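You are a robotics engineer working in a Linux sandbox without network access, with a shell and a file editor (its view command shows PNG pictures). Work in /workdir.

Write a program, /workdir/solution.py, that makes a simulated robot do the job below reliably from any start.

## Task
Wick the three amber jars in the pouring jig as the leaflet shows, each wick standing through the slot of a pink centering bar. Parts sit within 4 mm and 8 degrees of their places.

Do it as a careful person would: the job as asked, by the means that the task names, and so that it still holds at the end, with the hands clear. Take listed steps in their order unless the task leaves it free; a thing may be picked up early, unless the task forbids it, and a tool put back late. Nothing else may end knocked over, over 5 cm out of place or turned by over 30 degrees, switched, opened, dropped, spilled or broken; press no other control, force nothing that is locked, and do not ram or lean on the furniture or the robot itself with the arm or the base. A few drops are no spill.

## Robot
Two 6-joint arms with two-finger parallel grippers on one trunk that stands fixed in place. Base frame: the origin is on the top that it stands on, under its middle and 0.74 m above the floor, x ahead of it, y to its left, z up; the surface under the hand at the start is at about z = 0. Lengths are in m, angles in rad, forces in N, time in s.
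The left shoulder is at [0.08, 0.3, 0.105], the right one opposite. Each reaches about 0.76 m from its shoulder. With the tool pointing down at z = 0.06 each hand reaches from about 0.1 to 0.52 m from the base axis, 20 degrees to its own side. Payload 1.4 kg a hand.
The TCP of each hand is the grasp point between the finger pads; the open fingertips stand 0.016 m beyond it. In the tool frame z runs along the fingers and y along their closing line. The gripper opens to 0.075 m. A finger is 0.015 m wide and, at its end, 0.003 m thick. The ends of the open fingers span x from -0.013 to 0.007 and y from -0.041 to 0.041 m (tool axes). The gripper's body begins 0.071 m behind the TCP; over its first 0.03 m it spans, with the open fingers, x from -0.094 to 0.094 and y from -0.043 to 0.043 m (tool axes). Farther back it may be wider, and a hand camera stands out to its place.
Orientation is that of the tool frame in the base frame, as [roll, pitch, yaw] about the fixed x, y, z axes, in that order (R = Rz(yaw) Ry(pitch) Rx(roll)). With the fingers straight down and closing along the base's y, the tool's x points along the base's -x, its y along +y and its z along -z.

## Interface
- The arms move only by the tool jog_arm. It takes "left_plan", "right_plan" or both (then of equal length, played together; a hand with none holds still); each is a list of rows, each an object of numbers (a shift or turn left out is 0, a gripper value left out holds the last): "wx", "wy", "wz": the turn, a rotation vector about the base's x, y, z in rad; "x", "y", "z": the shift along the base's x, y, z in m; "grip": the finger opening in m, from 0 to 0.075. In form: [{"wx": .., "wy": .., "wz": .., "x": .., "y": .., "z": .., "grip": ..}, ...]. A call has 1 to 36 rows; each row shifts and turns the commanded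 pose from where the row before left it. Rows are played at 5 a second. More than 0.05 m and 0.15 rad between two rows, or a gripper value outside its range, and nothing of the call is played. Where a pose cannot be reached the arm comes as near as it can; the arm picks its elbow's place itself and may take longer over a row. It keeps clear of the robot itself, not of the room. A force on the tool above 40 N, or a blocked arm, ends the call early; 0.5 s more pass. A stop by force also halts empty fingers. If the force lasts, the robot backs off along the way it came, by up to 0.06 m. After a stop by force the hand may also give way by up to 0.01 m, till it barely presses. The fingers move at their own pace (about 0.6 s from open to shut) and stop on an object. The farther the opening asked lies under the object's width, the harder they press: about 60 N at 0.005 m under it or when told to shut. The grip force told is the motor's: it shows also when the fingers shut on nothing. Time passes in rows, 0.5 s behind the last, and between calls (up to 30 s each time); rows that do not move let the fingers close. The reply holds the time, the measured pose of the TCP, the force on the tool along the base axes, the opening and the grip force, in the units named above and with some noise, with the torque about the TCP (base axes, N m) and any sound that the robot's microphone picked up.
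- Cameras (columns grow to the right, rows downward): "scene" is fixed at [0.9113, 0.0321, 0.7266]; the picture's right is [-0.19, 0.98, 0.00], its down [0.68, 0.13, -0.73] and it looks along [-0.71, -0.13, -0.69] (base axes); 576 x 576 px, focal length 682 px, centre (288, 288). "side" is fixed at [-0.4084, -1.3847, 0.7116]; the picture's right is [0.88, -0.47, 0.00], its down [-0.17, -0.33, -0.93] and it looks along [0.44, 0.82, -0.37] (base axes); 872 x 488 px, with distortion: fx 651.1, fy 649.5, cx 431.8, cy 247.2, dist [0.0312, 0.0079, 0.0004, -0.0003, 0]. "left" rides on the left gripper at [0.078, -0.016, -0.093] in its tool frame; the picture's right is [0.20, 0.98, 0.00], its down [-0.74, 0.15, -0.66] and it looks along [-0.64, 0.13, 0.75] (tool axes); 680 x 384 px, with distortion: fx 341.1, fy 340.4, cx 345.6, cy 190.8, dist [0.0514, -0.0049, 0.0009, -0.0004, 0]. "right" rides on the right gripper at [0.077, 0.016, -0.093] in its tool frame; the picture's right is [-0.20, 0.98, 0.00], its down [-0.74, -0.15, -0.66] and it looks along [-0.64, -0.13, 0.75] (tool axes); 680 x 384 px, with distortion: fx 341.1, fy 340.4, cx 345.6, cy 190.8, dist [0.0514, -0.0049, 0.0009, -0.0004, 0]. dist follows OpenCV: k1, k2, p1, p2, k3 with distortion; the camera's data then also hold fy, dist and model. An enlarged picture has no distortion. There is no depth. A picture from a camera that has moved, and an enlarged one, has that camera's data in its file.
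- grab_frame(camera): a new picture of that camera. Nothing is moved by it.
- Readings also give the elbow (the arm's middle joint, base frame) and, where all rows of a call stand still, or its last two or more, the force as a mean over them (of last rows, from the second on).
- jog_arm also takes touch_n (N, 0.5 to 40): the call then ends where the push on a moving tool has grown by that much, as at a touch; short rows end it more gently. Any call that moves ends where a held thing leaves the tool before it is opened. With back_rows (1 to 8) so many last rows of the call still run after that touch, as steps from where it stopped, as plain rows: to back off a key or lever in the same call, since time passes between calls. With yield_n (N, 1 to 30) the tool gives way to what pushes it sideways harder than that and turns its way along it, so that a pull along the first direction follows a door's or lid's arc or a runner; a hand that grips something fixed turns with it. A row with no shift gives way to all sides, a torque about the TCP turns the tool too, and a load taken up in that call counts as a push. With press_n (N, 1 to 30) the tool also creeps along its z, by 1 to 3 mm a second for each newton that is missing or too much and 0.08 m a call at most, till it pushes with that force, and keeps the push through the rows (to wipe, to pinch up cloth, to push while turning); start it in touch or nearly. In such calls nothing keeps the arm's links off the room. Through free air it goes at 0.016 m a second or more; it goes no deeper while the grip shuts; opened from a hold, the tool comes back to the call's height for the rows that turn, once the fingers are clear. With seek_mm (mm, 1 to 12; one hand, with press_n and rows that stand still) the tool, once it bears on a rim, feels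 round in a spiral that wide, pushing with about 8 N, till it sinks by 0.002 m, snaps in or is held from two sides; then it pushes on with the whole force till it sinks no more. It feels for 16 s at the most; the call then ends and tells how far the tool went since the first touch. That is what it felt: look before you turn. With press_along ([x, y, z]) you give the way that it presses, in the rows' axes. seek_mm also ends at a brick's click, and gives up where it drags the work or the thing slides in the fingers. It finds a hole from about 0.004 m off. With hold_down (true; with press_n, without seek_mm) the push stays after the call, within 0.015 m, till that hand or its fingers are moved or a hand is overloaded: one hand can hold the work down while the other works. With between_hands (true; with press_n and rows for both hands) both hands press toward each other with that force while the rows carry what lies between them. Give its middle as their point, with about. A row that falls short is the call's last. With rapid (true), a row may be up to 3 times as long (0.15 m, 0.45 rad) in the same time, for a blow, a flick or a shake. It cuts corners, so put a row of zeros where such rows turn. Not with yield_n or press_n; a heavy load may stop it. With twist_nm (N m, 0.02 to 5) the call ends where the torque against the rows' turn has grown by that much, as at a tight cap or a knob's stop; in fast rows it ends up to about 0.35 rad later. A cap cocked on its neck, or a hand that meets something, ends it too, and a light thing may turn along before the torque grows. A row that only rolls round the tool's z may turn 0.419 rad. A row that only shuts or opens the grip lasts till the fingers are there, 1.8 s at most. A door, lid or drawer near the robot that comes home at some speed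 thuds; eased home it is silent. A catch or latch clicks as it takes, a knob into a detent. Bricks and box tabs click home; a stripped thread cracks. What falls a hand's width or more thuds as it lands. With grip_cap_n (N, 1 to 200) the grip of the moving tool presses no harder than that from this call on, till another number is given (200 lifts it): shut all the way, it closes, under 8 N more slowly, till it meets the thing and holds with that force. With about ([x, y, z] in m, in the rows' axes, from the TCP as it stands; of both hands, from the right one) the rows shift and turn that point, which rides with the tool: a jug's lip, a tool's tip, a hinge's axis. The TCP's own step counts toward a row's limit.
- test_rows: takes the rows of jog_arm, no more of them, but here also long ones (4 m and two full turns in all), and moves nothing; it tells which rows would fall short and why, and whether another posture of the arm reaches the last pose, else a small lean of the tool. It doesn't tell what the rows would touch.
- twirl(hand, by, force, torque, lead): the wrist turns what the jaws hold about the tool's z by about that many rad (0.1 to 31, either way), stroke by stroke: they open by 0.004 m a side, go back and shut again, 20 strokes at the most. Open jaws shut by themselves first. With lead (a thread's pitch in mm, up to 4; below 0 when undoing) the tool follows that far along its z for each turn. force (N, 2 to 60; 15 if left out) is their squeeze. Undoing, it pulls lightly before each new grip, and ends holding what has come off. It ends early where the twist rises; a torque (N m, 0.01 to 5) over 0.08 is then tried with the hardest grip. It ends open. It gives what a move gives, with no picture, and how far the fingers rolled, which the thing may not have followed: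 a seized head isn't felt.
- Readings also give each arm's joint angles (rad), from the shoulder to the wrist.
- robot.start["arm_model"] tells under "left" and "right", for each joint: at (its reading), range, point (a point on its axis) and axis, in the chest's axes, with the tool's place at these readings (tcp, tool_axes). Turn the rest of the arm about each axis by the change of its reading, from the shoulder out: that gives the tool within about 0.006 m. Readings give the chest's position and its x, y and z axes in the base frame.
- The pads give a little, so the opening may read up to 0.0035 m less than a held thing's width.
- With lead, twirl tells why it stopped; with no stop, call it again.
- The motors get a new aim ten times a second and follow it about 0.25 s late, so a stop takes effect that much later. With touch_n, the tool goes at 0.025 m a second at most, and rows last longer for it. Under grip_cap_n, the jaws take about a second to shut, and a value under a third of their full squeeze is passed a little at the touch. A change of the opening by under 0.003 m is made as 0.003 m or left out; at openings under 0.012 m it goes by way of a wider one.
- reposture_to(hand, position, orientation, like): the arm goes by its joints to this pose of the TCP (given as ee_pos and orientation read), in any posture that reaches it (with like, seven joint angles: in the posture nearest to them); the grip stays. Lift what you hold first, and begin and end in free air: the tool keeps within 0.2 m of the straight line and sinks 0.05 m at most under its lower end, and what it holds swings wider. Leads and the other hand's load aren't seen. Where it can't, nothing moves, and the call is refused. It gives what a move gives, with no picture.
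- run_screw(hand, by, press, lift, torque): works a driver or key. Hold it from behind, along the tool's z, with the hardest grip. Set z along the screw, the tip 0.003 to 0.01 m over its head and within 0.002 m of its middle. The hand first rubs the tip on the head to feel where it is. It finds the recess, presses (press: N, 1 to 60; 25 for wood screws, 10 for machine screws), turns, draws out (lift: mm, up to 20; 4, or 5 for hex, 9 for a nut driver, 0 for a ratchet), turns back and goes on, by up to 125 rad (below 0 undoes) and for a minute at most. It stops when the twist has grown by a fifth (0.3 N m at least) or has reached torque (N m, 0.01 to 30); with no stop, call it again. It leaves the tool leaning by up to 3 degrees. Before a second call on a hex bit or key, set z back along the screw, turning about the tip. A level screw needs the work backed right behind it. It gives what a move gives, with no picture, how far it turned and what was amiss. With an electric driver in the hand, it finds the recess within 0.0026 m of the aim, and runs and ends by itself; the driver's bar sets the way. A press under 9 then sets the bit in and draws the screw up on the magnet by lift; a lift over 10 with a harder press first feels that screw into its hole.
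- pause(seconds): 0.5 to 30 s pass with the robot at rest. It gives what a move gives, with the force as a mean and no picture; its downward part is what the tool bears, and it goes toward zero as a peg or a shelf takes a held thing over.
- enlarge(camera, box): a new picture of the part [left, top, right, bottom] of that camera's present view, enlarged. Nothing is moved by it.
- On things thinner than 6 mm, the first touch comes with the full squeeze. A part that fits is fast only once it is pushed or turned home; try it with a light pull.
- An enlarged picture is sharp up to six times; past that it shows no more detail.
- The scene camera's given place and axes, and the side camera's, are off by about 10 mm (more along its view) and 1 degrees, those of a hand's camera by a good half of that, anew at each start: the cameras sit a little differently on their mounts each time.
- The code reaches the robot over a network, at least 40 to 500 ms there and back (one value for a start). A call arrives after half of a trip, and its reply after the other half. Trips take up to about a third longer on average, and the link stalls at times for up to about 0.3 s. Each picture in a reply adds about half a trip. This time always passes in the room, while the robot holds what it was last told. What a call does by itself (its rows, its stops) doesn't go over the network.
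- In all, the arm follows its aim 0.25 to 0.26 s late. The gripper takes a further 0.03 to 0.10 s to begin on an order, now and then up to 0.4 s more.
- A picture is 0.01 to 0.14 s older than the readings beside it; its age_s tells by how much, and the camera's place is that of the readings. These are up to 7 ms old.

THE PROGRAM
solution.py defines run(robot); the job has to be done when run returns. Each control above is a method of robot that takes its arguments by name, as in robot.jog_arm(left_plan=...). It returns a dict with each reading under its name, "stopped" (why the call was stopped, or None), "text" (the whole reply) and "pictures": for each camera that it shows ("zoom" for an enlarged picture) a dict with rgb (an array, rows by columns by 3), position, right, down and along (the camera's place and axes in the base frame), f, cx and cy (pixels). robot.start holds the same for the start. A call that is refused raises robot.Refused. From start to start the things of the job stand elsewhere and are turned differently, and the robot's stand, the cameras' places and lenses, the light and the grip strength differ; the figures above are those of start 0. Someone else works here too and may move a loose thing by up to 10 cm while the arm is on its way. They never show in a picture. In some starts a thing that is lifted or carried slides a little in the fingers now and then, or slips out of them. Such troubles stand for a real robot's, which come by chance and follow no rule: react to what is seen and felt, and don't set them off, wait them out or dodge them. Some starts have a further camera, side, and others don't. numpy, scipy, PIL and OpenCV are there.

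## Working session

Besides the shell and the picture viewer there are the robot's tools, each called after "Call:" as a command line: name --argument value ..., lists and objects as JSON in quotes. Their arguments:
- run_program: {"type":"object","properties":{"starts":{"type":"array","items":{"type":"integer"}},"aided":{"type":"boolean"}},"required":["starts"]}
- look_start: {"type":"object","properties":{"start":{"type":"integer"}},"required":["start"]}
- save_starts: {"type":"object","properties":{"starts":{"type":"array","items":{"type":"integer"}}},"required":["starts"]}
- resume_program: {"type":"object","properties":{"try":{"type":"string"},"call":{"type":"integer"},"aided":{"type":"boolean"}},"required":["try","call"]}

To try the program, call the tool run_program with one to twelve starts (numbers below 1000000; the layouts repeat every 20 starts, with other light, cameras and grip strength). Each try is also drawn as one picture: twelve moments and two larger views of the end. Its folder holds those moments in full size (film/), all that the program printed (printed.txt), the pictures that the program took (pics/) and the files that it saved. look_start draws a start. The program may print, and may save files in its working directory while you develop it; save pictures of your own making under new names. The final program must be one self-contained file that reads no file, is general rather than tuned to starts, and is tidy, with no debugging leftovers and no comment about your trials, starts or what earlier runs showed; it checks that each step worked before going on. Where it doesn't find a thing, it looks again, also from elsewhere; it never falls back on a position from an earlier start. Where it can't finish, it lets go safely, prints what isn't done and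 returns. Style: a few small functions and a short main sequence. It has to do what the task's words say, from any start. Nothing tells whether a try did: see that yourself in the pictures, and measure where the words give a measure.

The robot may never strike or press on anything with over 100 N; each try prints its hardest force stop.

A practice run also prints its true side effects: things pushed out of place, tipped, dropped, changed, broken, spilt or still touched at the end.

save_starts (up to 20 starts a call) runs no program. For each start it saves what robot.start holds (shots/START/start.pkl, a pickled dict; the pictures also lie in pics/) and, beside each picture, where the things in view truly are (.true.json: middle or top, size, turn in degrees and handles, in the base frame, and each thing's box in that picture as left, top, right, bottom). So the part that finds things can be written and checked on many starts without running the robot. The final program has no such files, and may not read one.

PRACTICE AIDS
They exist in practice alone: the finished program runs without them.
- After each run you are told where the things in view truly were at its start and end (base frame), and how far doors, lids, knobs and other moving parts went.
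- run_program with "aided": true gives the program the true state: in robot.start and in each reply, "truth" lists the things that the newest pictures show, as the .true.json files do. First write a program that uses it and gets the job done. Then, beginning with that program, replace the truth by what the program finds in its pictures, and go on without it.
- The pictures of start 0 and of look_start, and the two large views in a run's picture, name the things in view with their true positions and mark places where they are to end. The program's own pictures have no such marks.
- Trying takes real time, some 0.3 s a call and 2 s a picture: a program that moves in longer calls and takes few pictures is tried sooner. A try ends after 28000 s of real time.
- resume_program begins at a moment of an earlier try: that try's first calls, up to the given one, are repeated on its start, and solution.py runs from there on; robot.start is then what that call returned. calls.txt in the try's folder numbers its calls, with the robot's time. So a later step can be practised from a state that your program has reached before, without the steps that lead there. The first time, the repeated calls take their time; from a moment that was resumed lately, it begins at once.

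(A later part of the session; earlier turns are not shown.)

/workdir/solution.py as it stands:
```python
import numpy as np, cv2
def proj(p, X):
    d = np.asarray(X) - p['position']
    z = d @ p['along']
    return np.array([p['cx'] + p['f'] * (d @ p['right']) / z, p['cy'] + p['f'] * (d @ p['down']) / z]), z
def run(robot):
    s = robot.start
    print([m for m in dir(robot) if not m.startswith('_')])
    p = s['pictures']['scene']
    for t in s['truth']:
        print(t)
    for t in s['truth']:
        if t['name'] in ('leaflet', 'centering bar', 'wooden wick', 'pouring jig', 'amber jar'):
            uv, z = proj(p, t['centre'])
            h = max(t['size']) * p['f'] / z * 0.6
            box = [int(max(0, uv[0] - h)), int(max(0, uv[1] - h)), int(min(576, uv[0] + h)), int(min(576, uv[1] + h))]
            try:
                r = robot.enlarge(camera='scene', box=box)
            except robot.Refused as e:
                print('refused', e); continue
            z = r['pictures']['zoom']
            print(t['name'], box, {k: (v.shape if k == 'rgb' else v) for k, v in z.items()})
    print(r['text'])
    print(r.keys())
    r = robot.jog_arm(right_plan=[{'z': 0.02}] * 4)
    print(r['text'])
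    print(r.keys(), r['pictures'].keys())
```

View /workdir/view/a.png

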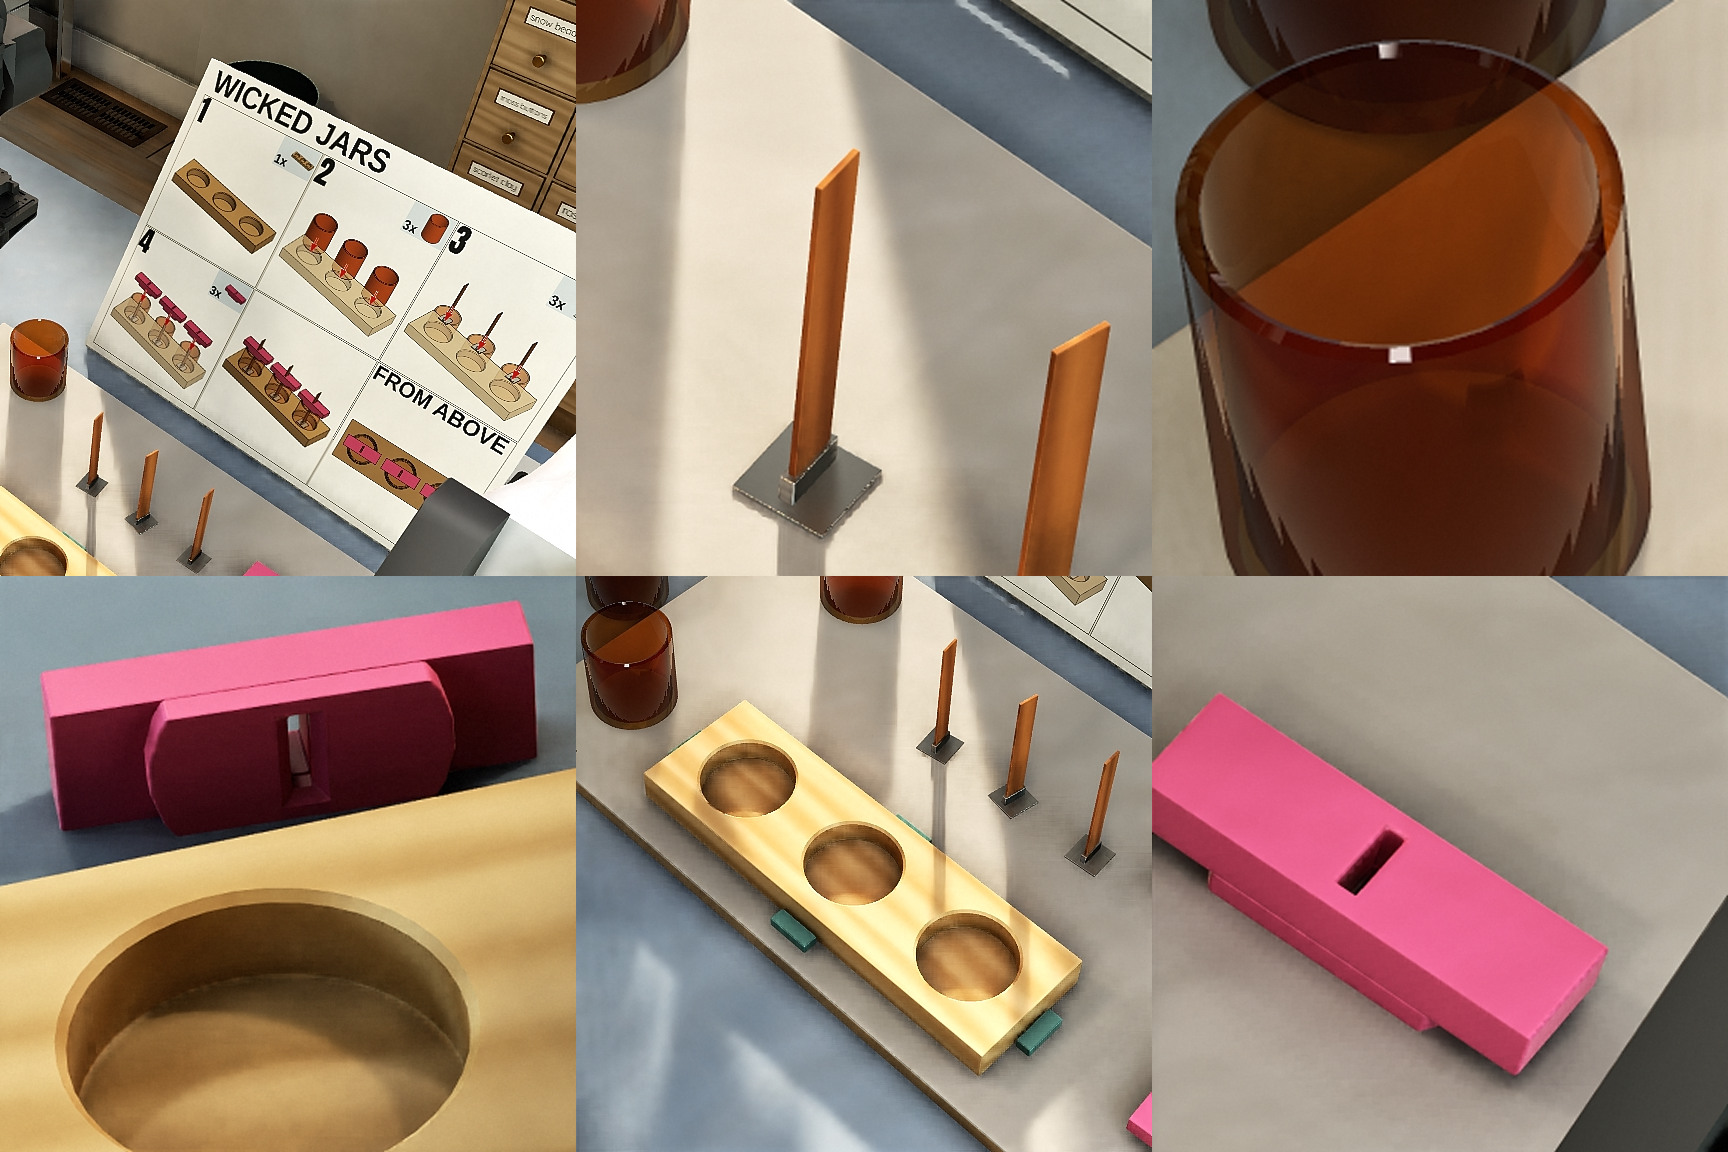

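```bash
cd /workdir; mkdir -p dev; cat > dev/kin.py <<'EOF'
import numpy as np, cv2
from scipy.spatial.transform import Rotation
JOINTS = [0, 1, 3, 4, 5, 6]
def rot(v):
    return cv2.Rodrigues(np.asarray(v, float).reshape(3, 1))[0]
def rotvec(R):
    return Rotation.from_matrix(R[:3, :3]).as_rotvec()
def pose(p=(0, 0, 0), R=np.eye(3)):
    T = np.eye(4); T[:3, :3] = R; T[:3, 3] = p
    return T
inv = np.linalg.inv
def tool_down(yaw=0.0, pitch=0.0):
    return rot([0, 0, yaw]) @ rot([0, -pitch, 0]) @ np.diag([-1.0, 1, -1])
class Chain:
    def __init__(s, start, side):
        m = start['arm_model'][side]
        chest = np.array(start['chest position'])
        s.at = np.array(m['at'])[JOINTS]
        s.range = np.array(m['range'])[JOINTS]
        s.point = np.array(m['point'])[JOINTS] + chest
        s.axis = np.array(m['axis'])[JOINTS]
        s.axis /= np.linalg.norm(s.axis, axis=1)[:, None]
        s.home = pose(np.array(m['tcp']) + chest, Rotation.from_matrix(np.array(m['tool_axes']).T).as_matrix())
    def fk(s, q, full=False):
        T = np.eye(4); P = []; A = []
        for i in range(6):
            P.append(T[:3, :3] @ s.point[i] + T[:3, 3]); A.append(T[:3, :3] @ s.axis[i])
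            R = rot(s.axis[i] * (q[i] - s.at[i]))
            T = T @ pose(s.point[i] - R @ s.point[i], R)
        T = T @ s.home
        return (T, np.array(P), np.array(A)) if full else T
    def ik(s, T, q=None):
        q = s.at.copy() if q is None else np.array(q, float)
        for _ in range(60):
            F, P, A = s.fk(q, True)
            e = np.r_[T[:3, 3] - F[:3, 3], rotvec(T[:3, :3] @ F[:3, :3].T)]
            if np.abs(e).max() < 1e-5: break
            J = np.vstack([np.cross(A, F[:3, 3] - P).T, A.T])
            d = np.linalg.solve(J.T @ J + 1e-5 * np.eye(6), J.T @ e)
            q += d * min(1, 0.4 / np.abs(d).max())
        margin = min((q - s.range[:, 0]).min(), (s.range[:, 1] - q).min())
        return q, (margin if np.abs(e).max() < 1e-3 else -9)
def read_pose(r, side):
    return pose(r[side + '_ee_pos'], Rotation.from_euler('xyz', r[side + '_orientation']).as_matrix())
EOF
cd dev; python3 -c "
from kin import *
import pickle
s=pickle.load(open('../shots/0/start.pkl','rb'))
c=Chain(s,'right')
print(c.fk(c.at)-read_pose(s,'right'))
print('max z for radial dist (rows) and radial pitch (cols 0,10,20,30,45)')
for r in [0.1,0.15,0.2,0.25,0.3,0.35,0.4,0.45,0.5,0.55]:
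    o=[]
    for p in [-20,-10,0,10,20,30,45]:
        zs=[z for z in np.arange(0,0.45,0.01) if c.ik(pose([0.06+r,-0.3,z],tool_down(0,np.radians(p))))[1]>0.03]
        o.append('%.2f-%.2f'%(min(zs),max(zs)) if zs else '    -    ')
    print(r,o)
"

```

```text
[[-6.33759244e-06 -3.84023806e-04 -1.25914499e-03 -1.00000000e-04]
 [-3.86835572e-04 -3.28267372e-07  6.22651042e-04  1.00000000e-04]
 [ 1.26098130e-03  6.14553033e-04 -1.85220841e-06  1.00000000e-04]
 [ 0.00000000e+00  0.00000000e+00  0.00000000e+00  0.00000000e+00]]
max z for radial dist (rows) and radial pitch (cols 0,10,20,30,45)
0.1 ['0.00-0.11', '0.00-0.12', '0.00-0.14', '0.00-0.16', '0.00-0.18', '0.00-0.21', '0.07-0.27']
0.15 ['0.00-0.11', '0.00-0.13', '0.00-0.16', '0.00-0.18', '0.00-0.22', '0.00-0.25', '0.00-0.32']
0.2 ['0.00-0.10', '0.00-0.13', '0.00-0.17', '0.00-0.20', '0.00-0.24', '0.00-0.28', '0.00-0.35']
0.25 ['0.00-0.09', '0.00-0.13', '0.00-0.17', '0.00-0.21', '0.00-0.25', '0.00-0.29', '0.00-0.36']
0.3 ['0.00-0.06', '0.00-0.11', '0.00-0.16', '0.00-0.20', '0.00-0.25', '0.00-0.30', '0.00-0.37']
0.35 ['0.00-0.01', '0.00-0.08', '0.00-0.14', '0.00-0.19', '0.00-0.24', '0.00-0.29', '0.00-0.37']
0.4 ['    -    ', '0.00-0.03', '0.00-0.10', '0.00-0.16', '0.00-0.22', '0.00-0.27', '0.00-0.35']
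0.45 ['    -    ', '    -    ', '0.00-0.04', '0.00-0.12', '0.00-0.19', '0.00-0.25', '0.00-0.33']
0.5 ['    -    ', '    -    ', '    -    ', '0.00-0.04', '0.00-0.13', '0.00-0.20', '0.00-0.29']
0.55 ['    -    ', '    -    ', '    -    ', '    -    ', '0.00-0.03', '0.00-0.13', '0.00-0.24']
```

```bash
cd /workdir; cat > dev/exp1.py <<'EOF'
import pickle, time
np.set_printoptions(precision=1, suppress=True, linewidth=200)
LOG = []
def rows_to(A, B, step=0.03, turn=0.12):
    d = B[:3, 3] - A[:3, 3]; w = rotvec(B[:3, :3] @ A[:3, :3].T)
    n = int(max(1, np.ceil(np.linalg.norm(d) / step), np.ceil(np.linalg.norm(w) / turn)))
    return [dict(zip(('x', 'y', 'z', 'wx', 'wy', 'wz'), map(float, np.r_[d, w] / n))) for _ in range(n)]
def run(robot):
    s = robot.start
    cmd = read_pose(s, 'right')
    def go(B, tag='', extra=[]):
        nonlocal cmd
        r = robot.jog_arm(right_plan=rows_to(cmd, B) + extra)
        cmd = B
        M = read_pose(r, 'right')
        print(tag, 't', r['t'], 'pos', M[:3, 3] * 1000, 'err', (M[:3, 3] - B[:3, 3]) * 1000, np.degrees(rotvec(M[:3, :3] @ B[:3, :3].T)), 'F', r['right_contact_force'], r['stopped'], list(r['pictures']))
        return r
    R = tool_down(0.5, 0.3)
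    p = np.array([0.28, -0.15, 0.19])
    go(pose([0.38, -0.3, 0.18], tool_down(0, 0.3)), 'up')
    go(pose(p, R), 'over')
    for i in range(3): go(pose(p, R), 'zero')
    for ax in range(3):
        for sg in (1, -1):
            for i in range(7):
                p = p + sg * 0.001 * np.eye(3)[ax]
                go(pose(p, R), 'step%d%+d' % (ax, sg))
    for i in range(3):
        p = p + [0, 0, -0.01]
        go(pose(p, R), 'down')
    for i in range(3):
        p = p + [0, 0, 0.01]
        r = go(pose(p, R), 'up')
    print(r['text'])
    r = robot.grab_frame(camera='right')
    print(r['text'], r.keys())
EOF
cat dev/kin.py dev/exp1.py > solution.py
```

```text
(no output)
```

Call:
run_program --starts '[2]'

```text
start 2: the program ran to its end; ended at 45 s after 54 calls; force stops 0; side effects: none; picture: runs/003_start2/film.png
truly, at the start (base frame, m): amber jar middle [0.285, 0.18, 0.042], turned -90.0 degrees; wooden wick middle [0.395, 0.015, 0.058], turned -82.0 degrees; centering bar middle [0.252, -0.304, 0.008], turned 0.0 degrees; amber jar middle [0.391, 0.121, 0.042], turned 41.0 degrees; wooden wick middle [0.395, -0.045, 0.058], turned -100.0 degrees; centering bar middle [0.242, -0.223, 0.02], turned 106.0 degrees; amber jar middle [0.476, 0.134, 0.042], turned -1.0 degrees; wooden wick middle [0.395, -0.105, 0.058], turned -87.0 degrees; centering bar middle [0.478, -0.242, 0.02], turned 62.0 degrees; yellow tea towel middle [0.363, -0.442, 0.008], its own corners [[0.211, -0.397, 0.001], [0.213, -0.528, 0.001], [0.258, -0.487, 0.006], [0.424, -0.334, 0.001]], 35% lying open; wicking board middle [0.355, -0.02, 0.01], turned -90.0 degrees; pouring jig middle [0.28, -0.02, 0.023], turned -90.0 degrees; leaflet middle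 [0.628, -0.031, 0.133], turned -89.0 degrees
truly, at the end (base frame, m): amber jar middle [0.285, 0.18, 0.042], turned -90.0 degrees; wooden wick middle [0.395, 0.015, 0.058], turned -82.0 degrees; centering bar middle [0.252, -0.304, 0.008], turned 0.0 degrees; amber jar middle [0.391, 0.121, 0.042], turned 41.0 degrees; wooden wick middle [0.395, -0.045, 0.058], turned -100.0 degrees; centering bar middle [0.242, -0.223, 0.02], turned 106.0 degrees; amber jar middle [0.476, 0.134, 0.042], turned -1.0 degrees; wooden wick middle [0.395, -0.105, 0.058], turned -87.0 degrees; centering bar middle [0.478, -0.242, 0.02], turned 62.0 degrees; pouring jig middle [0.28, -0.02, 0.023], turned -90.0 degrees; wicking board middle [0.355, -0.02, 0.01], turned -90.0 degrees; yellow tea towel middle [0.363, -0.442, 0.008], its own corners [[0.211, -0.397, 0.001], [0.213, -0.528, 0.001], [0.258, -0.487, 0.006], [0.424, -0.334, 0.001]], 35% lying open; leaflet middle [0.628, -0.031, 0.133], turned -89.0 degrees
.9  194.2] err [-0.5  0.1 -0.8] [ 0.   0.  -0.4] F [-0.4, -1.3, -1.3] None []
step2+1 t 33.3 pos [ 279.5 -150.   195.2] err [-0.5  0.  -0.8] [ 0.  -0.1 -0.4] F [-0.1, 0.1, -1.4] None []
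step2+1 t 34.1 pos [ 280.4 -149.2  196.2] err [ 0.4  0.8 -0.8] [ 0.1 -0.2 -0.4] F [-0.6, -0.1, -1.4] None []
step2-1 t 35.0 pos [ 280.  -150.   195.5] err [ 0.   0.  -0.5] [-0.1 -0.  -0.4] F [1.0, 0.4, 1.0] None []
step2-1 t 35.8 pos [ 280.  -150.   195.5] err [0.  0.  0.5] [-0.1 -0.  -0.4] F [0.9, 1.0, 0.8] None []
step2-1 t 36.6 pos [ 278.6 -150.6  193.4] err [-1.4 -0.6 -0.6] [-0.2  0.2 -0.3] F [1.5, 2.0, 1.4] None []
step2-1 t 37.4 pos [ 278.9 -151.2  193.2] err [-1.1 -1.2  0.2] [-0.3  0.3 -0.4] F [1.0, 0.2, 1.0] None []
step2-1 t 38.2 pos [ 279.1 -150.5  192.4] err [-0.9 -0.5  0.4] [-0.2  0.2 -0.3] F [0.3, 0.6, 1.6] None []
step2-1 t 39.0 pos [ 279.1 -150.4  190.8] err [-0.9 -0.4 -0.2] [-0.3  0.3 -0.3] F [0.0, 0.4, 0.5] None []
step2-1 t 39.8 pos [ 278.2 -151.1  190.5] err [-1.8 -1.1  0.5] [-0.3  0.4 -0.3] F [0.6, 0.1, 1.7] None []
down t 40.6 pos [ 277.9 -150.6  180.5] err [-2.1 -0.6  0.5] [-0.3  0.3 -0.3] F [1.6, 0.8, 0.5] None []
down t 41.5 pos [ 277.1 -150.8  170. ] err [-2.9 -0.8  0. ] [-0.3  0.3 -0.2] F [0.1, 0.9, 1.3] None []
down t 42.3 pos [ 277.4 -149.9  159.3] err [-2.6  0.1 -0.7] [-0.3  0.3 -0.2] F [1.6, 1.3, 0.9] None []
up t 43.1 pos [ 279.  -149.3  169.8] err [-1.   0.7 -0.2] [-0.  -0.1 -0.2] F [-2.0, -0.7, -2.0] None []
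up t 43.9 pos [ 278.6 -150.   179.4] err [-1.4  0.  -0.6] [-0.  -0.1 -0.3] F [-1.2, -0.2, -0.6] None []
up t 44.7 pos [ 279.2 -150.4  190.1] err [-0.8 -0.4  0.1] [ 0.1 -0.2 -0.3] F [-0.8, 0.1, -1.4] None []
t: 44.7
left_ee_pos: [0.3995, 0.297, 0.1169]
left_orientation: [-3.136, 0.007, -3.138]
left_contact_force: [1.0, -0.4, 0.2]
left_torque: [-0.01, -0.02, 0.0]
left_finger_gap: 0.0749
left_finger_force: 0.1
left_joint angles: [0.005, 0.431, 0.0, 1.33, 1.375, 1.566, 0.009]
left_elbow: [0.1899, 0.2991, 0.345]
right_ee_pos: [0.2792, -0.1504, 0.1901]
right_orientation: [-3.141, 0.304, -2.646]
right_contact_force: [-0.8, 0.1, -1.4]
right_torque: [0.01, -0.05, 0.01]
right_finger_gap: 0.0749
right_finger_force: 0.2
right_joint angles: [0.602, -0.105, 0.0, 1.655, 1.292, 1.604, 0.103]
right_elbow: [0.0539, -0.3042, 0.368]
right joints allow a turn about the tool's z of: [2.094, -2.269]
chest position: [0.0001, 0.0001, 0.1051]
chest axes: [[1.0, 0.0, 0.0], [0.0, 1.0, 0.0], [0.0, 0.0, 1.0]]
taken dict_keys(['stopped', 'text', 'taken', 'pictures'])
```

```bash
cd /workdir; d=$(ls -d runs/* | tail -1); echo $d; cut -c1-150 $d/printed.txt | head -56
```

```text
runs/003_start2
up t 1.2 pos [ 379.9 -298.2  178.8] err [-0.1  1.8 -1.2] [ 0.1  0.5 -0.2] F [2.0, 0.3, 1.1] None []
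over t 3.2 pos [ 280.3 -149.1  188.8] err [ 0.3  0.9 -1.2] [0.1 0.  0.1] F [0.8, 1.5, 0.4] None []
zero t 4.0 pos [ 280.2 -149.1  188.7] err [ 0.2  0.9 -1.3] [0.2 0.1 0.1] F [0.5, 1.5, 0.5] None []
zero t 4.8 pos [ 280.2 -149.1  188.7] err [ 0.2  0.9 -1.3] [0.1 0.  0.1] F [2.1, 0.7, 0.7] None []
zero t 5.7 pos [ 280.1 -149.1  188.7] err [ 0.1  0.9 -1.3] [0.1 0.  0.1] F [0.6, 0.6, 0.2] None []
step0+1 t 6.5 pos [ 280.9 -149.2  189.8] err [-0.1  0.8 -0.2] [ 0.2 -0.   0. ] F [-0.8, -1.0, -0.5] None []
step0+1 t 7.3 pos [ 281.6 -149.1  189.7] err [-0.4  0.9 -0.3] [ 0.2 -0.  -0.1] F [-1.0, -0.5, -1.0] None []
step0+1 t 8.1 pos [ 282.8 -149.5  189.4] err [-0.2  0.5 -0.6] [ 0.2  0.1 -0.2] F [-2.1, -1.5, -1.7] None []
step0+1 t 8.9 pos [ 283.9 -150.2  188.9] err [-0.1 -0.2 -1.1] [ 0.   0.1 -0.5] F [-1.3, -0.4, -1.0] None []
step0+1 t 9.7 pos [ 284.2 -149.9  188.7] err [-0.8  0.1 -1.3] [ 0.   0.1 -0.5] F [-1.1, -1.3, -1.3] None []
step0+1 t 10.6 pos [ 285.3 -150.1  188.8] err [-0.7 -0.1 -1.2] [ 0.   0.1 -0.5] F [-1.6, -0.2, -1.5] None []
step0+1 t 11.4 pos [ 285.3 -150.1  188.8] err [-1.7 -0.1 -1.2] [ 0.   0.1 -0.5] F [-1.0, -1.0, -1.5] None []
step0-1 t 12.2 pos [ 285.7 -150.4  189.5] err [-0.3 -0.4 -0.5] [ 0.1  0.  -0.5] F [-1.0, -0.3, 0.1] None []
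step0-1 t 13.0 pos [ 284.8 -149.8  189.2] err [-0.2  0.2 -0.8] [ 0.1  0.  -0.3] F [0.6, 0.9, 0.4] None []
step0-1 t 13.8 pos [ 284.  -149.7  189.2] err [-0.   0.3 -0.8] [ 0.   0.1 -0.2] F [0.9, 1.5, 0.7] None []
step0-1 t 14.6 pos [ 283.4 -149.5  189. ] err [ 0.4  0.5 -1. ] [ 0.   0.1 -0.1] F [0.7, 1.7, 1.1] None []
step0-1 t 15.4 pos [ 282.7 -149.4  189.3] err [ 0.7  0.6 -0.7] [ 0.   0.1 -0.1] F [2.0, -0.7, -0.2] None []
step0-1 t 16.2 pos [ 281.3 -149.7  190.3] err [0.3 0.3 0.3] [0.1 0.  0.1] F [1.5, -0.2, 0.9] None []
step0-1 t 17.1 pos [ 279.8 -148.8  189.9] err [-0.2  1.2 -0.1] [0.1 0.  0.1] F [1.9, 0.6, 0.5] None []
step1+1 t 17.9 pos [ 280.  -148.8  189.8] err [ 0.   0.2 -0.2] [ 0.1  0.  -0.1] F [1.3, -1.0, -0.5] None []
step1+1 t 18.7 pos [ 279.9 -148.4  189.7] err [-0.1 -0.4 -0.3] [0.1 0.  0.1] F [-0.8, -0.9, -1.6] None []
step1+1 t 19.5 pos [ 279.1 -146.7  189.7] err [-0.9  0.3 -0.3] [0.1 0.  0.1] F [-0.3, -0.6, -1.2] None []
step1+1 t 20.3 pos [ 279.1 -146.6  189.8] err [-0.9 -0.6 -0.2] [0.1 0.  0.1] F [-1.1, -0.6, -1.1] None []
step1+1 t 21.1 pos [ 279.1 -145.4  189.5] err [-0.9 -0.4 -0.5] [0.  0.1 0.1] F [-0.4, -0.7, -0.5] None []
step1+1 t 21.9 pos [ 278.7 -144.2  189.3] err [-1.3 -0.2 -0.7] [0.  0.1 0.1] F [-0.2, -0.3, -1.8] None []
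step1+1 t 22.7 pos [ 278.7 -144.2  189.3] err [-1.3 -1.2 -0.7] [0.  0.1 0.2] F [-1.8, -1.5, -0.4] None []
step1-1 t 23.6 pos [ 278.8 -144.1  189.3] err [-1.2 -0.1 -0.7] [0.  0.1 0.2] F [-0.6, -0.5, -1.6] None []
step1-1 t 24.4 pos [ 279.3 -145.5  189.4] err [-0.7 -0.5 -0.6] [-0.   0.2 -0.1] F [0.2, 0.2, -0.5] None []
step1-1 t 25.2 pos [ 279.7 -145.8  189.8] err [-0.3  0.2 -0.2] [ 0.   0.1 -0.2] F [-1.2, 0.2, -1.3] None []
step1-1 t 26.0 pos [ 280.1 -147.   189.4] err [ 0.1  0.  -0.6] [ 0.   0.1 -0.3] F [0.8, 0.7, 0.9] None []
step1-1 t 26.8 pos [ 280.1 -147.9  190.1] err [0.1 0.1 0.1] [-0.   0.  -0.4] F [-0.4, 0.5, 1.8] None []
step1-1 t 27.6 pos [ 279.9 -148.8  189.9] err [-0.1  0.2 -0.1] [-0.   0.  -0.4] F [0.7, 0.4, 0.8] None []
step1-1 t 28.4 pos [ 279.7 -150.1  189.6] err [-0.3 -0.1 -0.4] [-0.   0.  -0.4] F [1.8, 0.8, 0.7] None []
step2+1 t 29.3 pos [ 279.9 -149.8  190.1] err [-0.1  0.2 -0.9] [-0.  -0.  -0.4] F [-0.1, -0.8, -0.9] None []
step2+1 t 30.1 pos [ 279.9 -149.9  190.8] err [-0.1  0.1 -1.2] [-0.  -0.  -0.4] F [-2.1, 0.0, -2.0] None []
step2+1 t 30.9 pos [ 280.5 -149.5  192.5] err [ 0.5  0.5 -0.5] [ 0.  -0.1 -0.5] F [-0.6, -1.1, -1.1] None []
step2+1 t 31.7 pos [ 279.9 -149.3  193.2] err [-0.1  0.7 -0.8] [ 0.   0.  -0.4] F [-0.4, 0.7, -1.1] None []
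step2+1 t 32.5 pos [ 279.5 -149.9  194.2] err [-0.5  0.1 -0.8] [ 0.   0.  -0.4] F [-0.4, -1.3, -1.3] None []
step2+1 t 33.3 pos [ 279.5 -150.   195.2] err [-0.5  0.  -0.8] [ 0.  -0.1 -0.4] F [-0.1, 0.1, -1.4] None []
step2+1 t 34.1 pos [ 280.4 -149.2  196.2] err [ 0.4  0.8 -0.8] [ 0.1 -0.2 -0.4] F [-0.6, -0.1, -1.4] None []
step2-1 t 35.0 pos [ 280.  -150.   195.5] err [ 0.   0.  -0.5] [-0.1 -0.  -0.4] F [1.0, 0.4, 1.0] None []
step2-1 t 35.8 pos [ 280.  -150.   195.5] err [0.  0.  0.5] [-0.1 -0.  -0.4] F [0.9, 1.0, 0.8] None []
step2-1 t 36.6 pos [ 278.6 -150.6  193.4] err [-1.4 -0.6 -0.6] [-0.2  0.2 -0.3] F [1.5, 2.0, 1.4] None []
step2-1 t 37.4 pos [ 278.9 -151.2  193.2] err [-1.1 -1.2  0.2] [-0.3  0.3 -0.4] F [1.0, 0.2, 1.0] None []
step2-1 t 38.2 pos [ 279.1 -150.5  192.4] err [-0.9 -0.5  0.4] [-0.2  0.2 -0.3] F [0.3, 0.6, 1.6] None []
step2-1 t 39.0 pos [ 279.1 -150.4  190.8] err [-0.9 -0.4 -0.2] [-0.3  0.3 -0.3] F [0.0, 0.4, 0.5] None []
step2-1 t 39.8 pos [ 278.2 -151.1  190.5] err [-1.8 -1.1  0.5] [-0.3  0.4 -0.3] F [0.6, 0.1, 1.7] None []
down t 40.6 pos [ 277.9 -150.6  180.5] err [-2.1 -0.6  0.5] [-0.3  0.3 -0.3] F [1.6, 0.8, 0.5] None []
down t 41.5 pos [ 277.1 -150.8  170. ] err [-2.9 -0.8  0. ] [-0.3  0.3 -0.2] F [0.1, 0.9, 1.3] None []
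down t 42.3 pos [ 277.4 -149.9  159.3] err [-2.6  0.1 -0.7] [-0.3  0.3 -0.2] F [1.6, 1.3, 0.9] None []
up t 43.1 pos [ 279.  -149.3  169.8] err [-1.   0.7 -0.2] [-0.  -0.1 -0.2] F [-2.0, -0.7, -2.0] None []
up t 43.9 pos [ 278.6 -150.   179.4] err [-1.4  0.  -0.6] [-0.  -0.1 -0.3] F [-1.2, -0.2, -0.6] None []
up t 44.7 pos [ 279.2 -150.4  190.1] err [-0.8 -0.4  0.1] [ 0.1 -0.2 -0.3] F [-0.8, 0.1, -1.4] None []
t: 44.7
left_ee_pos: [0.3995, 0.297, 0.1169]
left_orientation: [-3.136, 0.007, -3.138]
```

```bash
cd /workdir; cat > dev/exp2.py <<'EOF'
import pickle, time
np.set_printoptions(precision=1, suppress=True, linewidth=200)
LOG = []
def rows_to(A, B, step=0.03, turn=0.12):
    d = B[:3, 3] - A[:3, 3]; w = rotvec(B[:3, :3] @ A[:3, :3].T)
    n = int(max(1, np.ceil(np.linalg.norm(d) / step), np.ceil(np.linalg.norm(w) / turn)))
    return [dict(zip(('x', 'y', 'z', 'wx', 'wy', 'wz'), map(float, np.r_[d, w] / n))) for _ in range(n)]
def run(robot):
    s = robot.start
    jig = [t for t in s['truth'] if t['name'] == 'pouring jig'][0]['centre']
    cmd = {h: read_pose(s, h) for h in ('left', 'right')}
    last = {}
    def go(h, B, grip=None):
        rows = rows_to(cmd[h], B) + [{'x': 0.0}] * 2
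        if grip is not None: rows[0]['grip'] = grip
        r = robot.jog_arm(**{h + '_plan': rows})
        M = read_pose(r, h)
        e = (M[:3, 3] - B[:3, 3]) * 1000
        cmd[h] = B if np.abs(e).max() < 6 else M
        last.clear(); last.update({k: v for k, v in r.items() if k not in ('pictures', 'text')})
        if np.abs(e).max() > 3: print(h, 'err', e, r['stopped'])
    def shot(cam, tag, box=None):
        r = robot.enlarge(camera=cam, box=box) if box else robot.grab_frame(camera=cam)
        p = dict(list(r['pictures'].values())[0])
        p['png'] = cv2.imencode('.png', p.pop('rgb')[:, :, ::-1])[1]
        LOG.append(dict(cam=cam, tag=tag, pic=p, read=dict(last), box=box))
    rng = np.random.default_rng(1)
    park = {}
    for h, sg in (('left', 1), ('right', -1)):
        park[h] = pose([0.25, sg * 0.45, 0.22], tool_down(sg * 0.6, 0.45))
        go(h, pose([0.36, sg * 0.3, 0.2], tool_down(0, 0.4)))
        go(h, park[h])
    shot('scene', 'clear')
    for h, sg in (('left', 1), ('right', -1)):
        c = Chain(s, h)
        n = 0
        while n < 22:
            yaw = -sg * rng.uniform(-0.3, 1.9)
            p = np.array([jig[0], jig[1], 0]) + [rng.uniform(-0.06, 0.06), rng.uniform(-0.12, 0.12), rng.uniform(0.135, 0.2)]
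            p[:2] -= 0.03 * np.array([np.cos(yaw), np.sin(yaw)])
            R = rot(rng.normal(size=3) * [0.15, 0.15, 0]) @ tool_down(yaw, rng.uniform(0, 0.3))
            B = pose(p, R)
            if c.ik(B)[1] < 0.03: continue
            n += 1
            go(h, B)
            shot(h, 'cal')
        for g in (0.075, 0.056, 0.04, 0.024, 0.012, 0.0):
            go(h, B, g)
            go(h, B)
            shot(h, 'grip')
        go(h, B, 0.075)
        ps = s['pictures']['scene']
        d = B[:3, 3] + [0, 0, 0.04] - ps['position']
        u, v = ps['cx'] + ps['f'] * (d @ ps['right']) / (d @ ps['along']), ps['cy'] + ps['f'] * (d @ ps['down']) / (d @ ps['along'])
        shot('scene', 'hand', [int(u - 100), int(v - 100), int(u + 100), int(v + 100)])
        go(h, park[h])
    pickle.dump(dict(log=LOG, start={k: v for k, v in s.items() if k != 'pictures'}), open('log.pkl', 'wb'))
EOF
cat dev/kin.py dev/exp2.py > solution.py
```

```text
(no output)
```

Call:
run_program --starts '[2,9]' --aided true

```text
start 2: the program ran to its end; ended at 171 s after 135 calls; force stops 0; side effects: none; picture: runs/004_start2/film.png
truly, at the start (base frame, m): amber jar middle [0.285, 0.18, 0.042], turned -90.0 degrees; wooden wick middle [0.395, 0.015, 0.058], turned -82.0 degrees; centering bar middle [0.252, -0.304, 0.008], turned 0.0 degrees; amber jar middle [0.391, 0.121, 0.042], turned 41.0 degrees; wooden wick middle [0.395, -0.045, 0.058], turned -100.0 degrees; centering bar middle [0.242, -0.223, 0.02], turned 106.0 degrees; amber jar middle [0.476, 0.134, 0.042], turned -1.0 degrees; wooden wick middle [0.395, -0.105, 0.058], turned -87.0 degrees; centering bar middle [0.478, -0.242, 0.02], turned 62.0 degrees; yellow tea towel middle [0.363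, -0.442, 0.008], its own corners [[0.211, -0.397, 0.001], [0.213, -0.528, 0.001], [0.258, -0.487, 0.006], [0.424, -0.334, 0.001]], 35% lying open; wicking board middle [0.355, -0.02, 0.01], turned -90.0 degrees; pouring jig middle [0.28, -0.02, 0.023], turned -90.0 degrees; leaflet middle [0.628, -0.031, 0.133], turned -89.0 degrees
truly, at the end (base frame, m): amber jar middle [0.285, 0.18, 0.042], turned -90.0 degrees; wooden wick middle [0.395, 0.015, 0.058], turned -82.0 degrees; centering bar middle [0.252, -0.304, 0.008], turned 0.0 degrees; amber jar middle [0.391, 0.121, 0.042], turned 41.0 degrees; wooden wick middle [0.395, -0.045, 0.058], turned -100.0 degrees; centering bar middle [0.242, -0.223, 0.02], turned 106.0 degrees; amber jar middle [0.476, 0.134, 0.042], turned -1.0 degrees; wooden wick middle [0.395, -0.105, 0.058], turned -87.0 degrees; centering bar middle [0.478, -0.242, 0.02], turned 62.0 degrees; yellow tea towel middle [0.363, -0.442, 0.008], its own corners [[0.211, -0.397, 0.001], [0.213, -0.528, 0.001], [0.258, -0.487, 0.006], [0.424, -0.334, 0.001]], 35% lying open; orange t-shirt middle [0.131, 0.678, 0.032], its own corners (two of the hem, then the upper outer ends) [[0.135, 0.599, 0.001], [0.127, 0.671, 0.001], [0.229, 0.727, 0.001], [0.054, 0.623, 0.001]], the middle of its top edge [0.153, 0.762, 0.005], 20% lying open
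right err [ 0.5 -3.6  0.4] None
right err [ 0.3 -3.2  0.5] None

start 9: the program ran to its end; ended at 167 s after 135 calls; force stops 0; side effects: none; picture: runs/004_start9/film.png
truly, at the start (base frame, m): amber jar middle [0.266, 0.229, 0.042], turned -90.0 degrees; wooden wick middle [0.345, 0.015, 0.058], turned -82.0 degrees; centering bar middle [0.23, -0.22, 0.02], turned -87.0 degrees; amber jar middle [0.327, 0.112, 0.042], turned -120.0 degrees; wooden wick middle [0.345, -0.045, 0.058], turned -100.0 degrees; centering bar middle [0.169, -0.225, 0.02], turned 105.0 degrees; amber jar middle [0.327, -0.18, 0.042], turned 103.0 degrees; wooden wick middle [0.345, -0.105, 0.058], turned -87.0 degrees; centering bar middle [0.386, -0.056, 0.02], turned -95.0 degrees; yellow tea towel middle [0.313, -0.442, 0.008], its own corners [[0.161, -0.397, 0.001], [0.163, -0.528, 0.001], [0.208, -0.487, 0.006], [0.374, -0.334, 0.001]], 35% lying open; wicking board middle [0.305, -0.02, 0.01], turned -90.0 degrees; leaflet middle [0.581, -0.026, 0.133], turned -89.0 degrees; pouring jig middle [0.23, -0.02, 0.023], turned -90.0 degrees
truly, at the end (base frame, m): amber jar middle [0.266, 0.229, 0.042], turned -90.0 degrees; wooden wick middle [0.345, 0.015, 0.058], turned -82.0 degrees; centering bar middle [0.23, -0.22, 0.02], turned -87.0 degrees; amber jar middle [0.327, 0.112, 0.042], turned -120.0 degrees; wooden wick middle [0.345, -0.045, 0.058], turned -100.0 degrees; centering bar middle [0.169, -0.225, 0.02], turned 105.0 degrees; amber jar middle [0.327, -0.18, 0.042], turned 103.0 degrees; wooden wick middle [0.345, -0.105, 0.058], turned -87.0 degrees; centering bar middle [0.386, -0.056, 0.02], turned -95.0 degrees; yellow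 tea towel middle [0.313, -0.442, 0.008], its own corners [[0.161, -0.397, 0.001], [0.163, -0.528, 0.001], [0.208, -0.487, 0.006], [0.374, -0.334, 0.001]], 35% lying open; orange t-shirt middle [0.081, 0.678, 0.032], its own corners (two of the hem, then the upper outer ends) [[0.085, 0.599, 0.001], [0.077, 0.671, 0.001], [0.179, 0.727, 0.001], [0.004, 0.623, 0.001]], the middle of its top edge [0.103, 0.762, 0.005], 20% lying open
left err [-3.1 -0.9  0.9] None
left err [-3.   1.3  0.8] None
left err [-5.2 -1.9 -0.2] None
```

```bash
cd /workdir; ls runs/004*/ 
```

```text
runs/004_start2/:
calls.txt
film
film.png
log.pkl
pics
printed.txt
solution.py

runs/004_start9/:
calls.txt
film
film.png
log.pkl
pics
printed.txt
solution.py
```

```bash
cd /workdir; python3 -c "
import pickle,cv2,numpy as np
L=pickle.load(open('runs/004_start2/log.pkl','rb'))['log']
im=lambda e: cv2.imdecode(e['pic']['png'],1)
a=[im(L[i]) for i in (1,2,31,32,53,56)]
h=[im(e) for e in L if e['tag']=='hand']
left=np.vstack([np.hstack(a[0:2]),np.hstack(a[2:4]),np.hstack(a[4:6])])
cv2.imwrite('view/a.png',np.hstack([left,np.vstack(h)]))
print([ (i,e['cam'],e['tag']) for i,e in enumerate(L) if e['tag']!='cal'])
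"
```

```text
[(0, 'scene', 'clear'), (23, 'left', 'grip'), (24, 'left', 'grip'), (25, 'left', 'grip'), (26, 'left', 'grip'), (27, 'left', 'grip'), (28, 'left', 'grip'), (29, 'scene', 'hand'), (52, 'right', 'grip'), (53, 'right', 'grip'), (54, 'right', 'grip'), (55, 'right', 'grip'), (56, 'right', 'grip'), (57, 'right', 'grip'), (58, 'scene', 'hand')]
```

View /workdir/view/a.png

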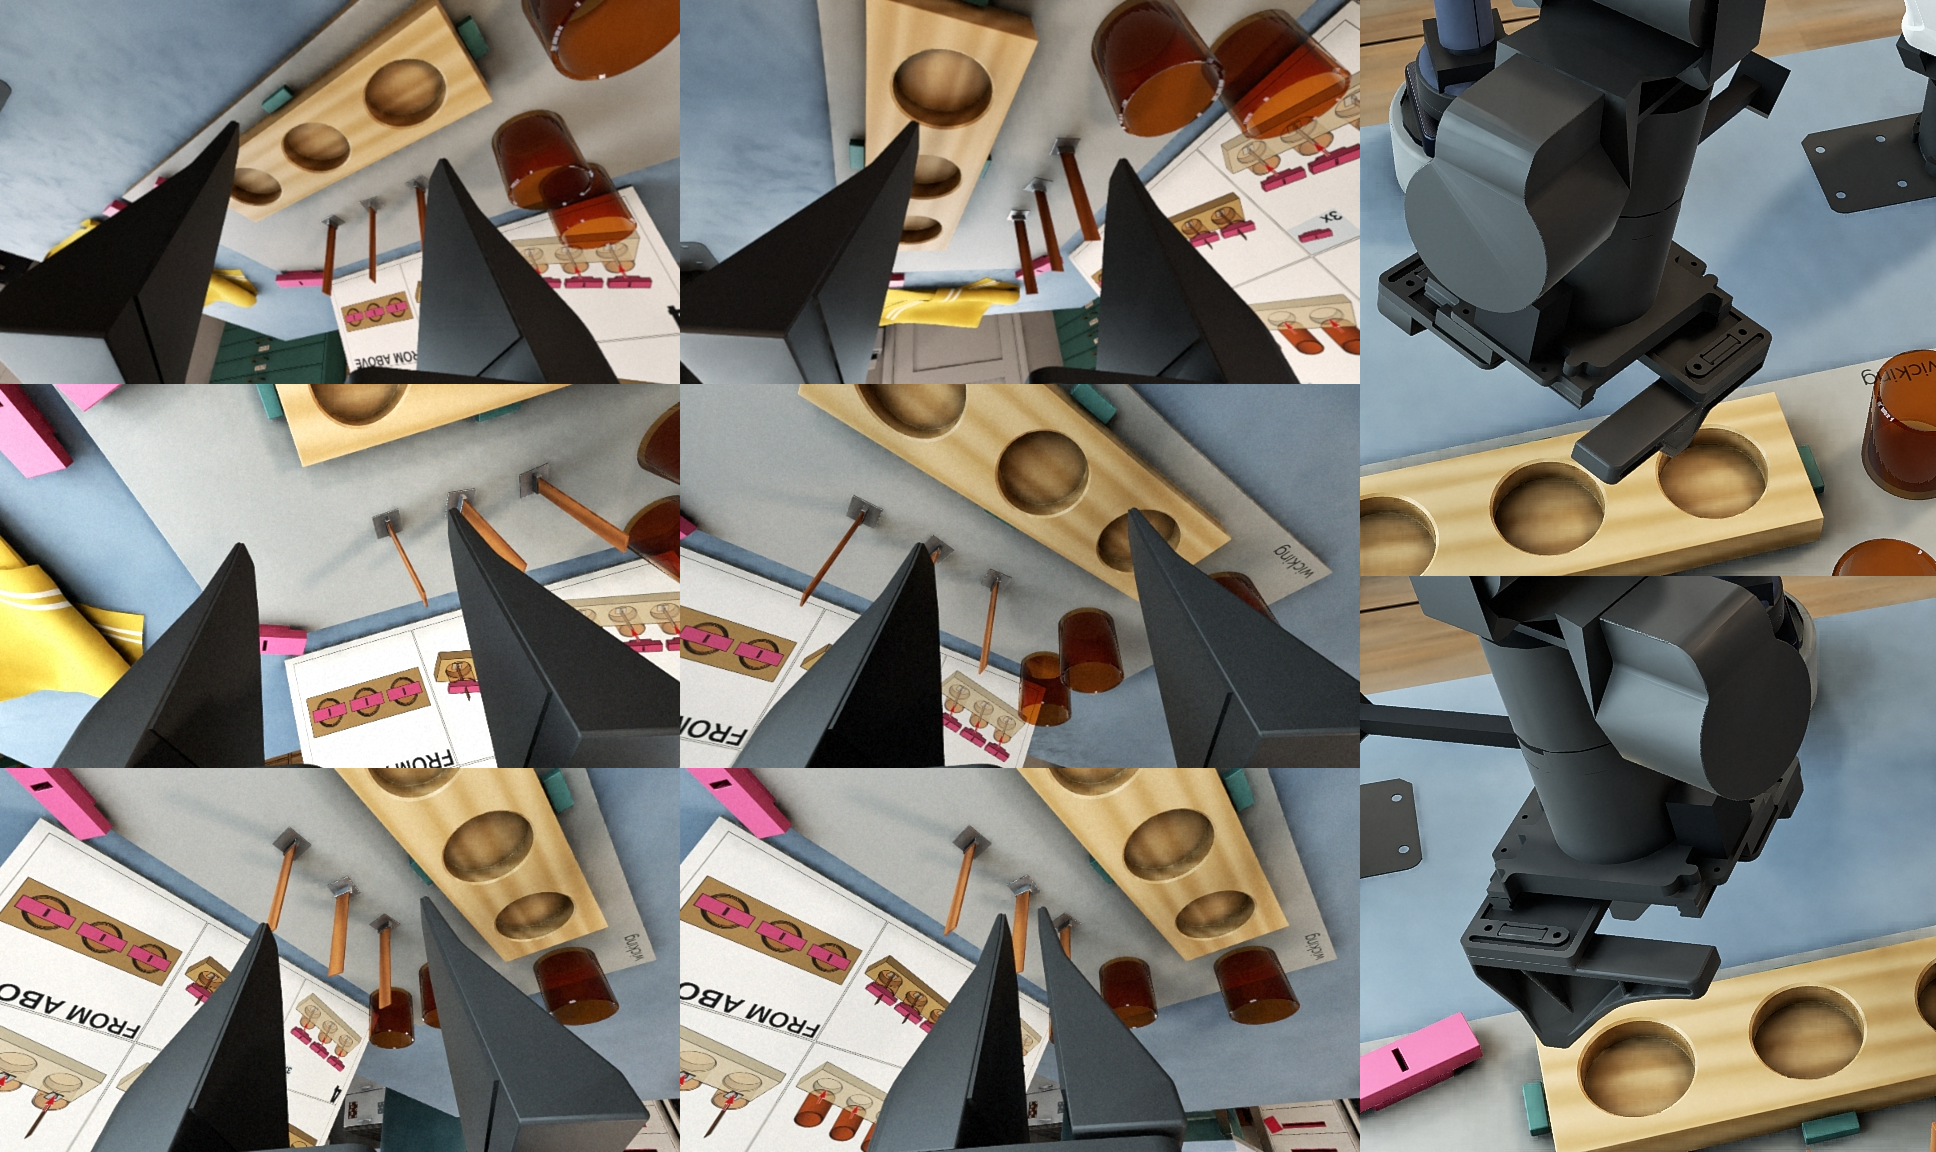

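```bash
cd /workdir; python3 - <<'EOF'
src=open('dev/exp2.py').read()
i=src.index("    rng = np.random")
src=src[:i]+'''
    ps = s['pictures']['scene']
    h = 'right'
    go(h, pose([0.36, -0.3, 0.2], tool_down(0, 0.4)))
    p = np.array([0.36, -0.08, 0.22])
    v = ps['position'] - p; v /= np.linalg.norm(v)
    y = np.cross([0, 0, 1], v); y /= np.linalg.norm(y)
    R0 = np.column_stack([-v, y, np.cross(-v, y)])
    print(R0)
    for roll in (0, -np.pi / 2):
        B = pose(p, R0 @ rot([0, 0, roll]))
        for g in (0.075, 0.024, 0.0):
            go(h, B, g); go(h, B)
            d = p - 0.025 * B[:3, 2] - ps['position']
            u, w = ps['cx'] + ps['f'] * (d @ ps['right']) / (d @ ps['along']), ps['cy'] + ps['f'] * (d @ ps['down']) / (d @ ps['along'])
            k = 90 if g > 0.05 else 60
            shot('scene', 'hand', [int(u - k), int(w - k), int(u + k), int(w + k)])
            print(last['right_finger_gap'])
    pickle.dump(dict(log=LOG, start={k: v for k, v in s.items() if k != 'pictures'}), open('log.pkl', 'wb'))
'''
open('dev/exp3.py','w').write(src)
EOF
cat dev/kin.py dev/exp3.py > solution.py
```

```text
(no output)
```

Call:
run_program --starts '[16]' --aided true

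```text
start 16: the program ran to its end; ended at 30 s after 19 calls; force stops 0; side effects: none; picture: runs/005_start16/film.png
truly, at the start (base frame, m): amber jar middle [0.323, 0.215, 0.042], turned 95.0 degrees; wooden wick middle [0.395, 0.065, 0.058], turned -82.0 degrees; centering bar middle [0.313, -0.249, 0.008], turned -17.0 degrees; amber jar middle [0.351, 0.316, 0.03], turned -93.0 degrees; wooden wick middle [0.395, 0.005, 0.058], turned -100.0 degrees; centering bar middle [0.194, -0.216, 0.008], turned -83.0 degrees; amber jar middle [0.446, 0.154, 0.042], turned 150.0 degrees; wooden wick middle [0.395, -0.055, 0.058], turned -87.0 degrees; centering bar middle [0.456, -0.155, 0.02], turned 77.0 degrees; yellow tea towel middle [0.363, -0.392, 0.008], its own corners [[0.211, -0.347, 0.001], [0.213, -0.478, 0.001], [0.258, -0.437, 0.006], [0.424, -0.284, 0.001]], 35% lying open; wicking board middle [0.355, 0.03, 0.01], turned -90.0 degrees; pouring jig middle [0.28, 0.03, 0.023], turned -90.0 degrees; leaflet middle [0.618, 0.049, 0.133], turned -89.0 degrees
truly, at the end (base frame, m): amber jar middle [0.323, 0.215, 0.042], turned 95.0 degrees; wooden wick middle [0.395, 0.065, 0.058], turned -82.0 degrees; centering bar middle [0.313, -0.249, 0.008], turned -17.0 degrees; amber jar middle [0.351, 0.316, 0.03], turned -93.0 degrees; wooden wick middle [0.395, 0.005, 0.058], turned -100.0 degrees; centering bar middle [0.194, -0.216, 0.008], turned -83.0 degrees; amber jar middle [0.446, 0.154, 0.042], turned 150.0 degrees; wooden wick middle [0.395, -0.055, 0.058], turned -87.0 degrees; centering bar middle [0.456, -0.155, 0.02], turned 77.0 degrees; pouring jig middle [0.28, 0.03, 0.023], turned -90.0 degrees; wicking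 board middle [0.355, 0.03, 0.01], turned -90.0 degrees; leaflet middle [0.618, 0.049, 0.133], turned -89.0 degrees; yellow tea towel middle [0.363, -0.392, 0.008], its own corners [[0.211, -0.347, 0.001], [0.213, -0.478, 0.001], [0.258, -0.437, 0.006], [0.424, -0.284, 0.001]], 35% lying open
[[-0.8 -0.2  0.6]
 [-0.2  1.   0.1]
 [-0.6  0.  -0.8]]
0.075
0.0242
0.0
0.075
0.0242
0.0
```

```bash
cd /workdir; python3 -c "
import pickle,cv2,numpy as np,sys
sys.path.insert(0,'dev')
from kin import *
L=pickle.load(open('runs/005_start16/log.pkl','rb'))['log']
o=[]
for e in L:
    im=cv2.imdecode(e['pic']['png'],1); im=(255*(im/255.)**0.6).astype(np.uint8); p=e['pic']; T=read_pose(e['read'],'right')
    z=(T[:3,3]-p['position'])@p['along']
    n=int(0.01*p['f']/z); print(n)
    for k in range(0,10): cv2.line(im,(10+k*n,560),(10+k*n,570),(0,0,255),1)
    d=T[:3,3]-p['position']; cv2.drawMarker(im,(int(p['cx']+p['f']*d@p['right']/z),int(p['cy']+p['f']*d@p['down']/z)),(0,255,0))
    o.append(im)
cv2.imwrite('view/a.png',np.vstack([np.hstack(o[:3]),np.hstack(o[3:])]))
"
```

```text
29
44
44
29
44
44
```

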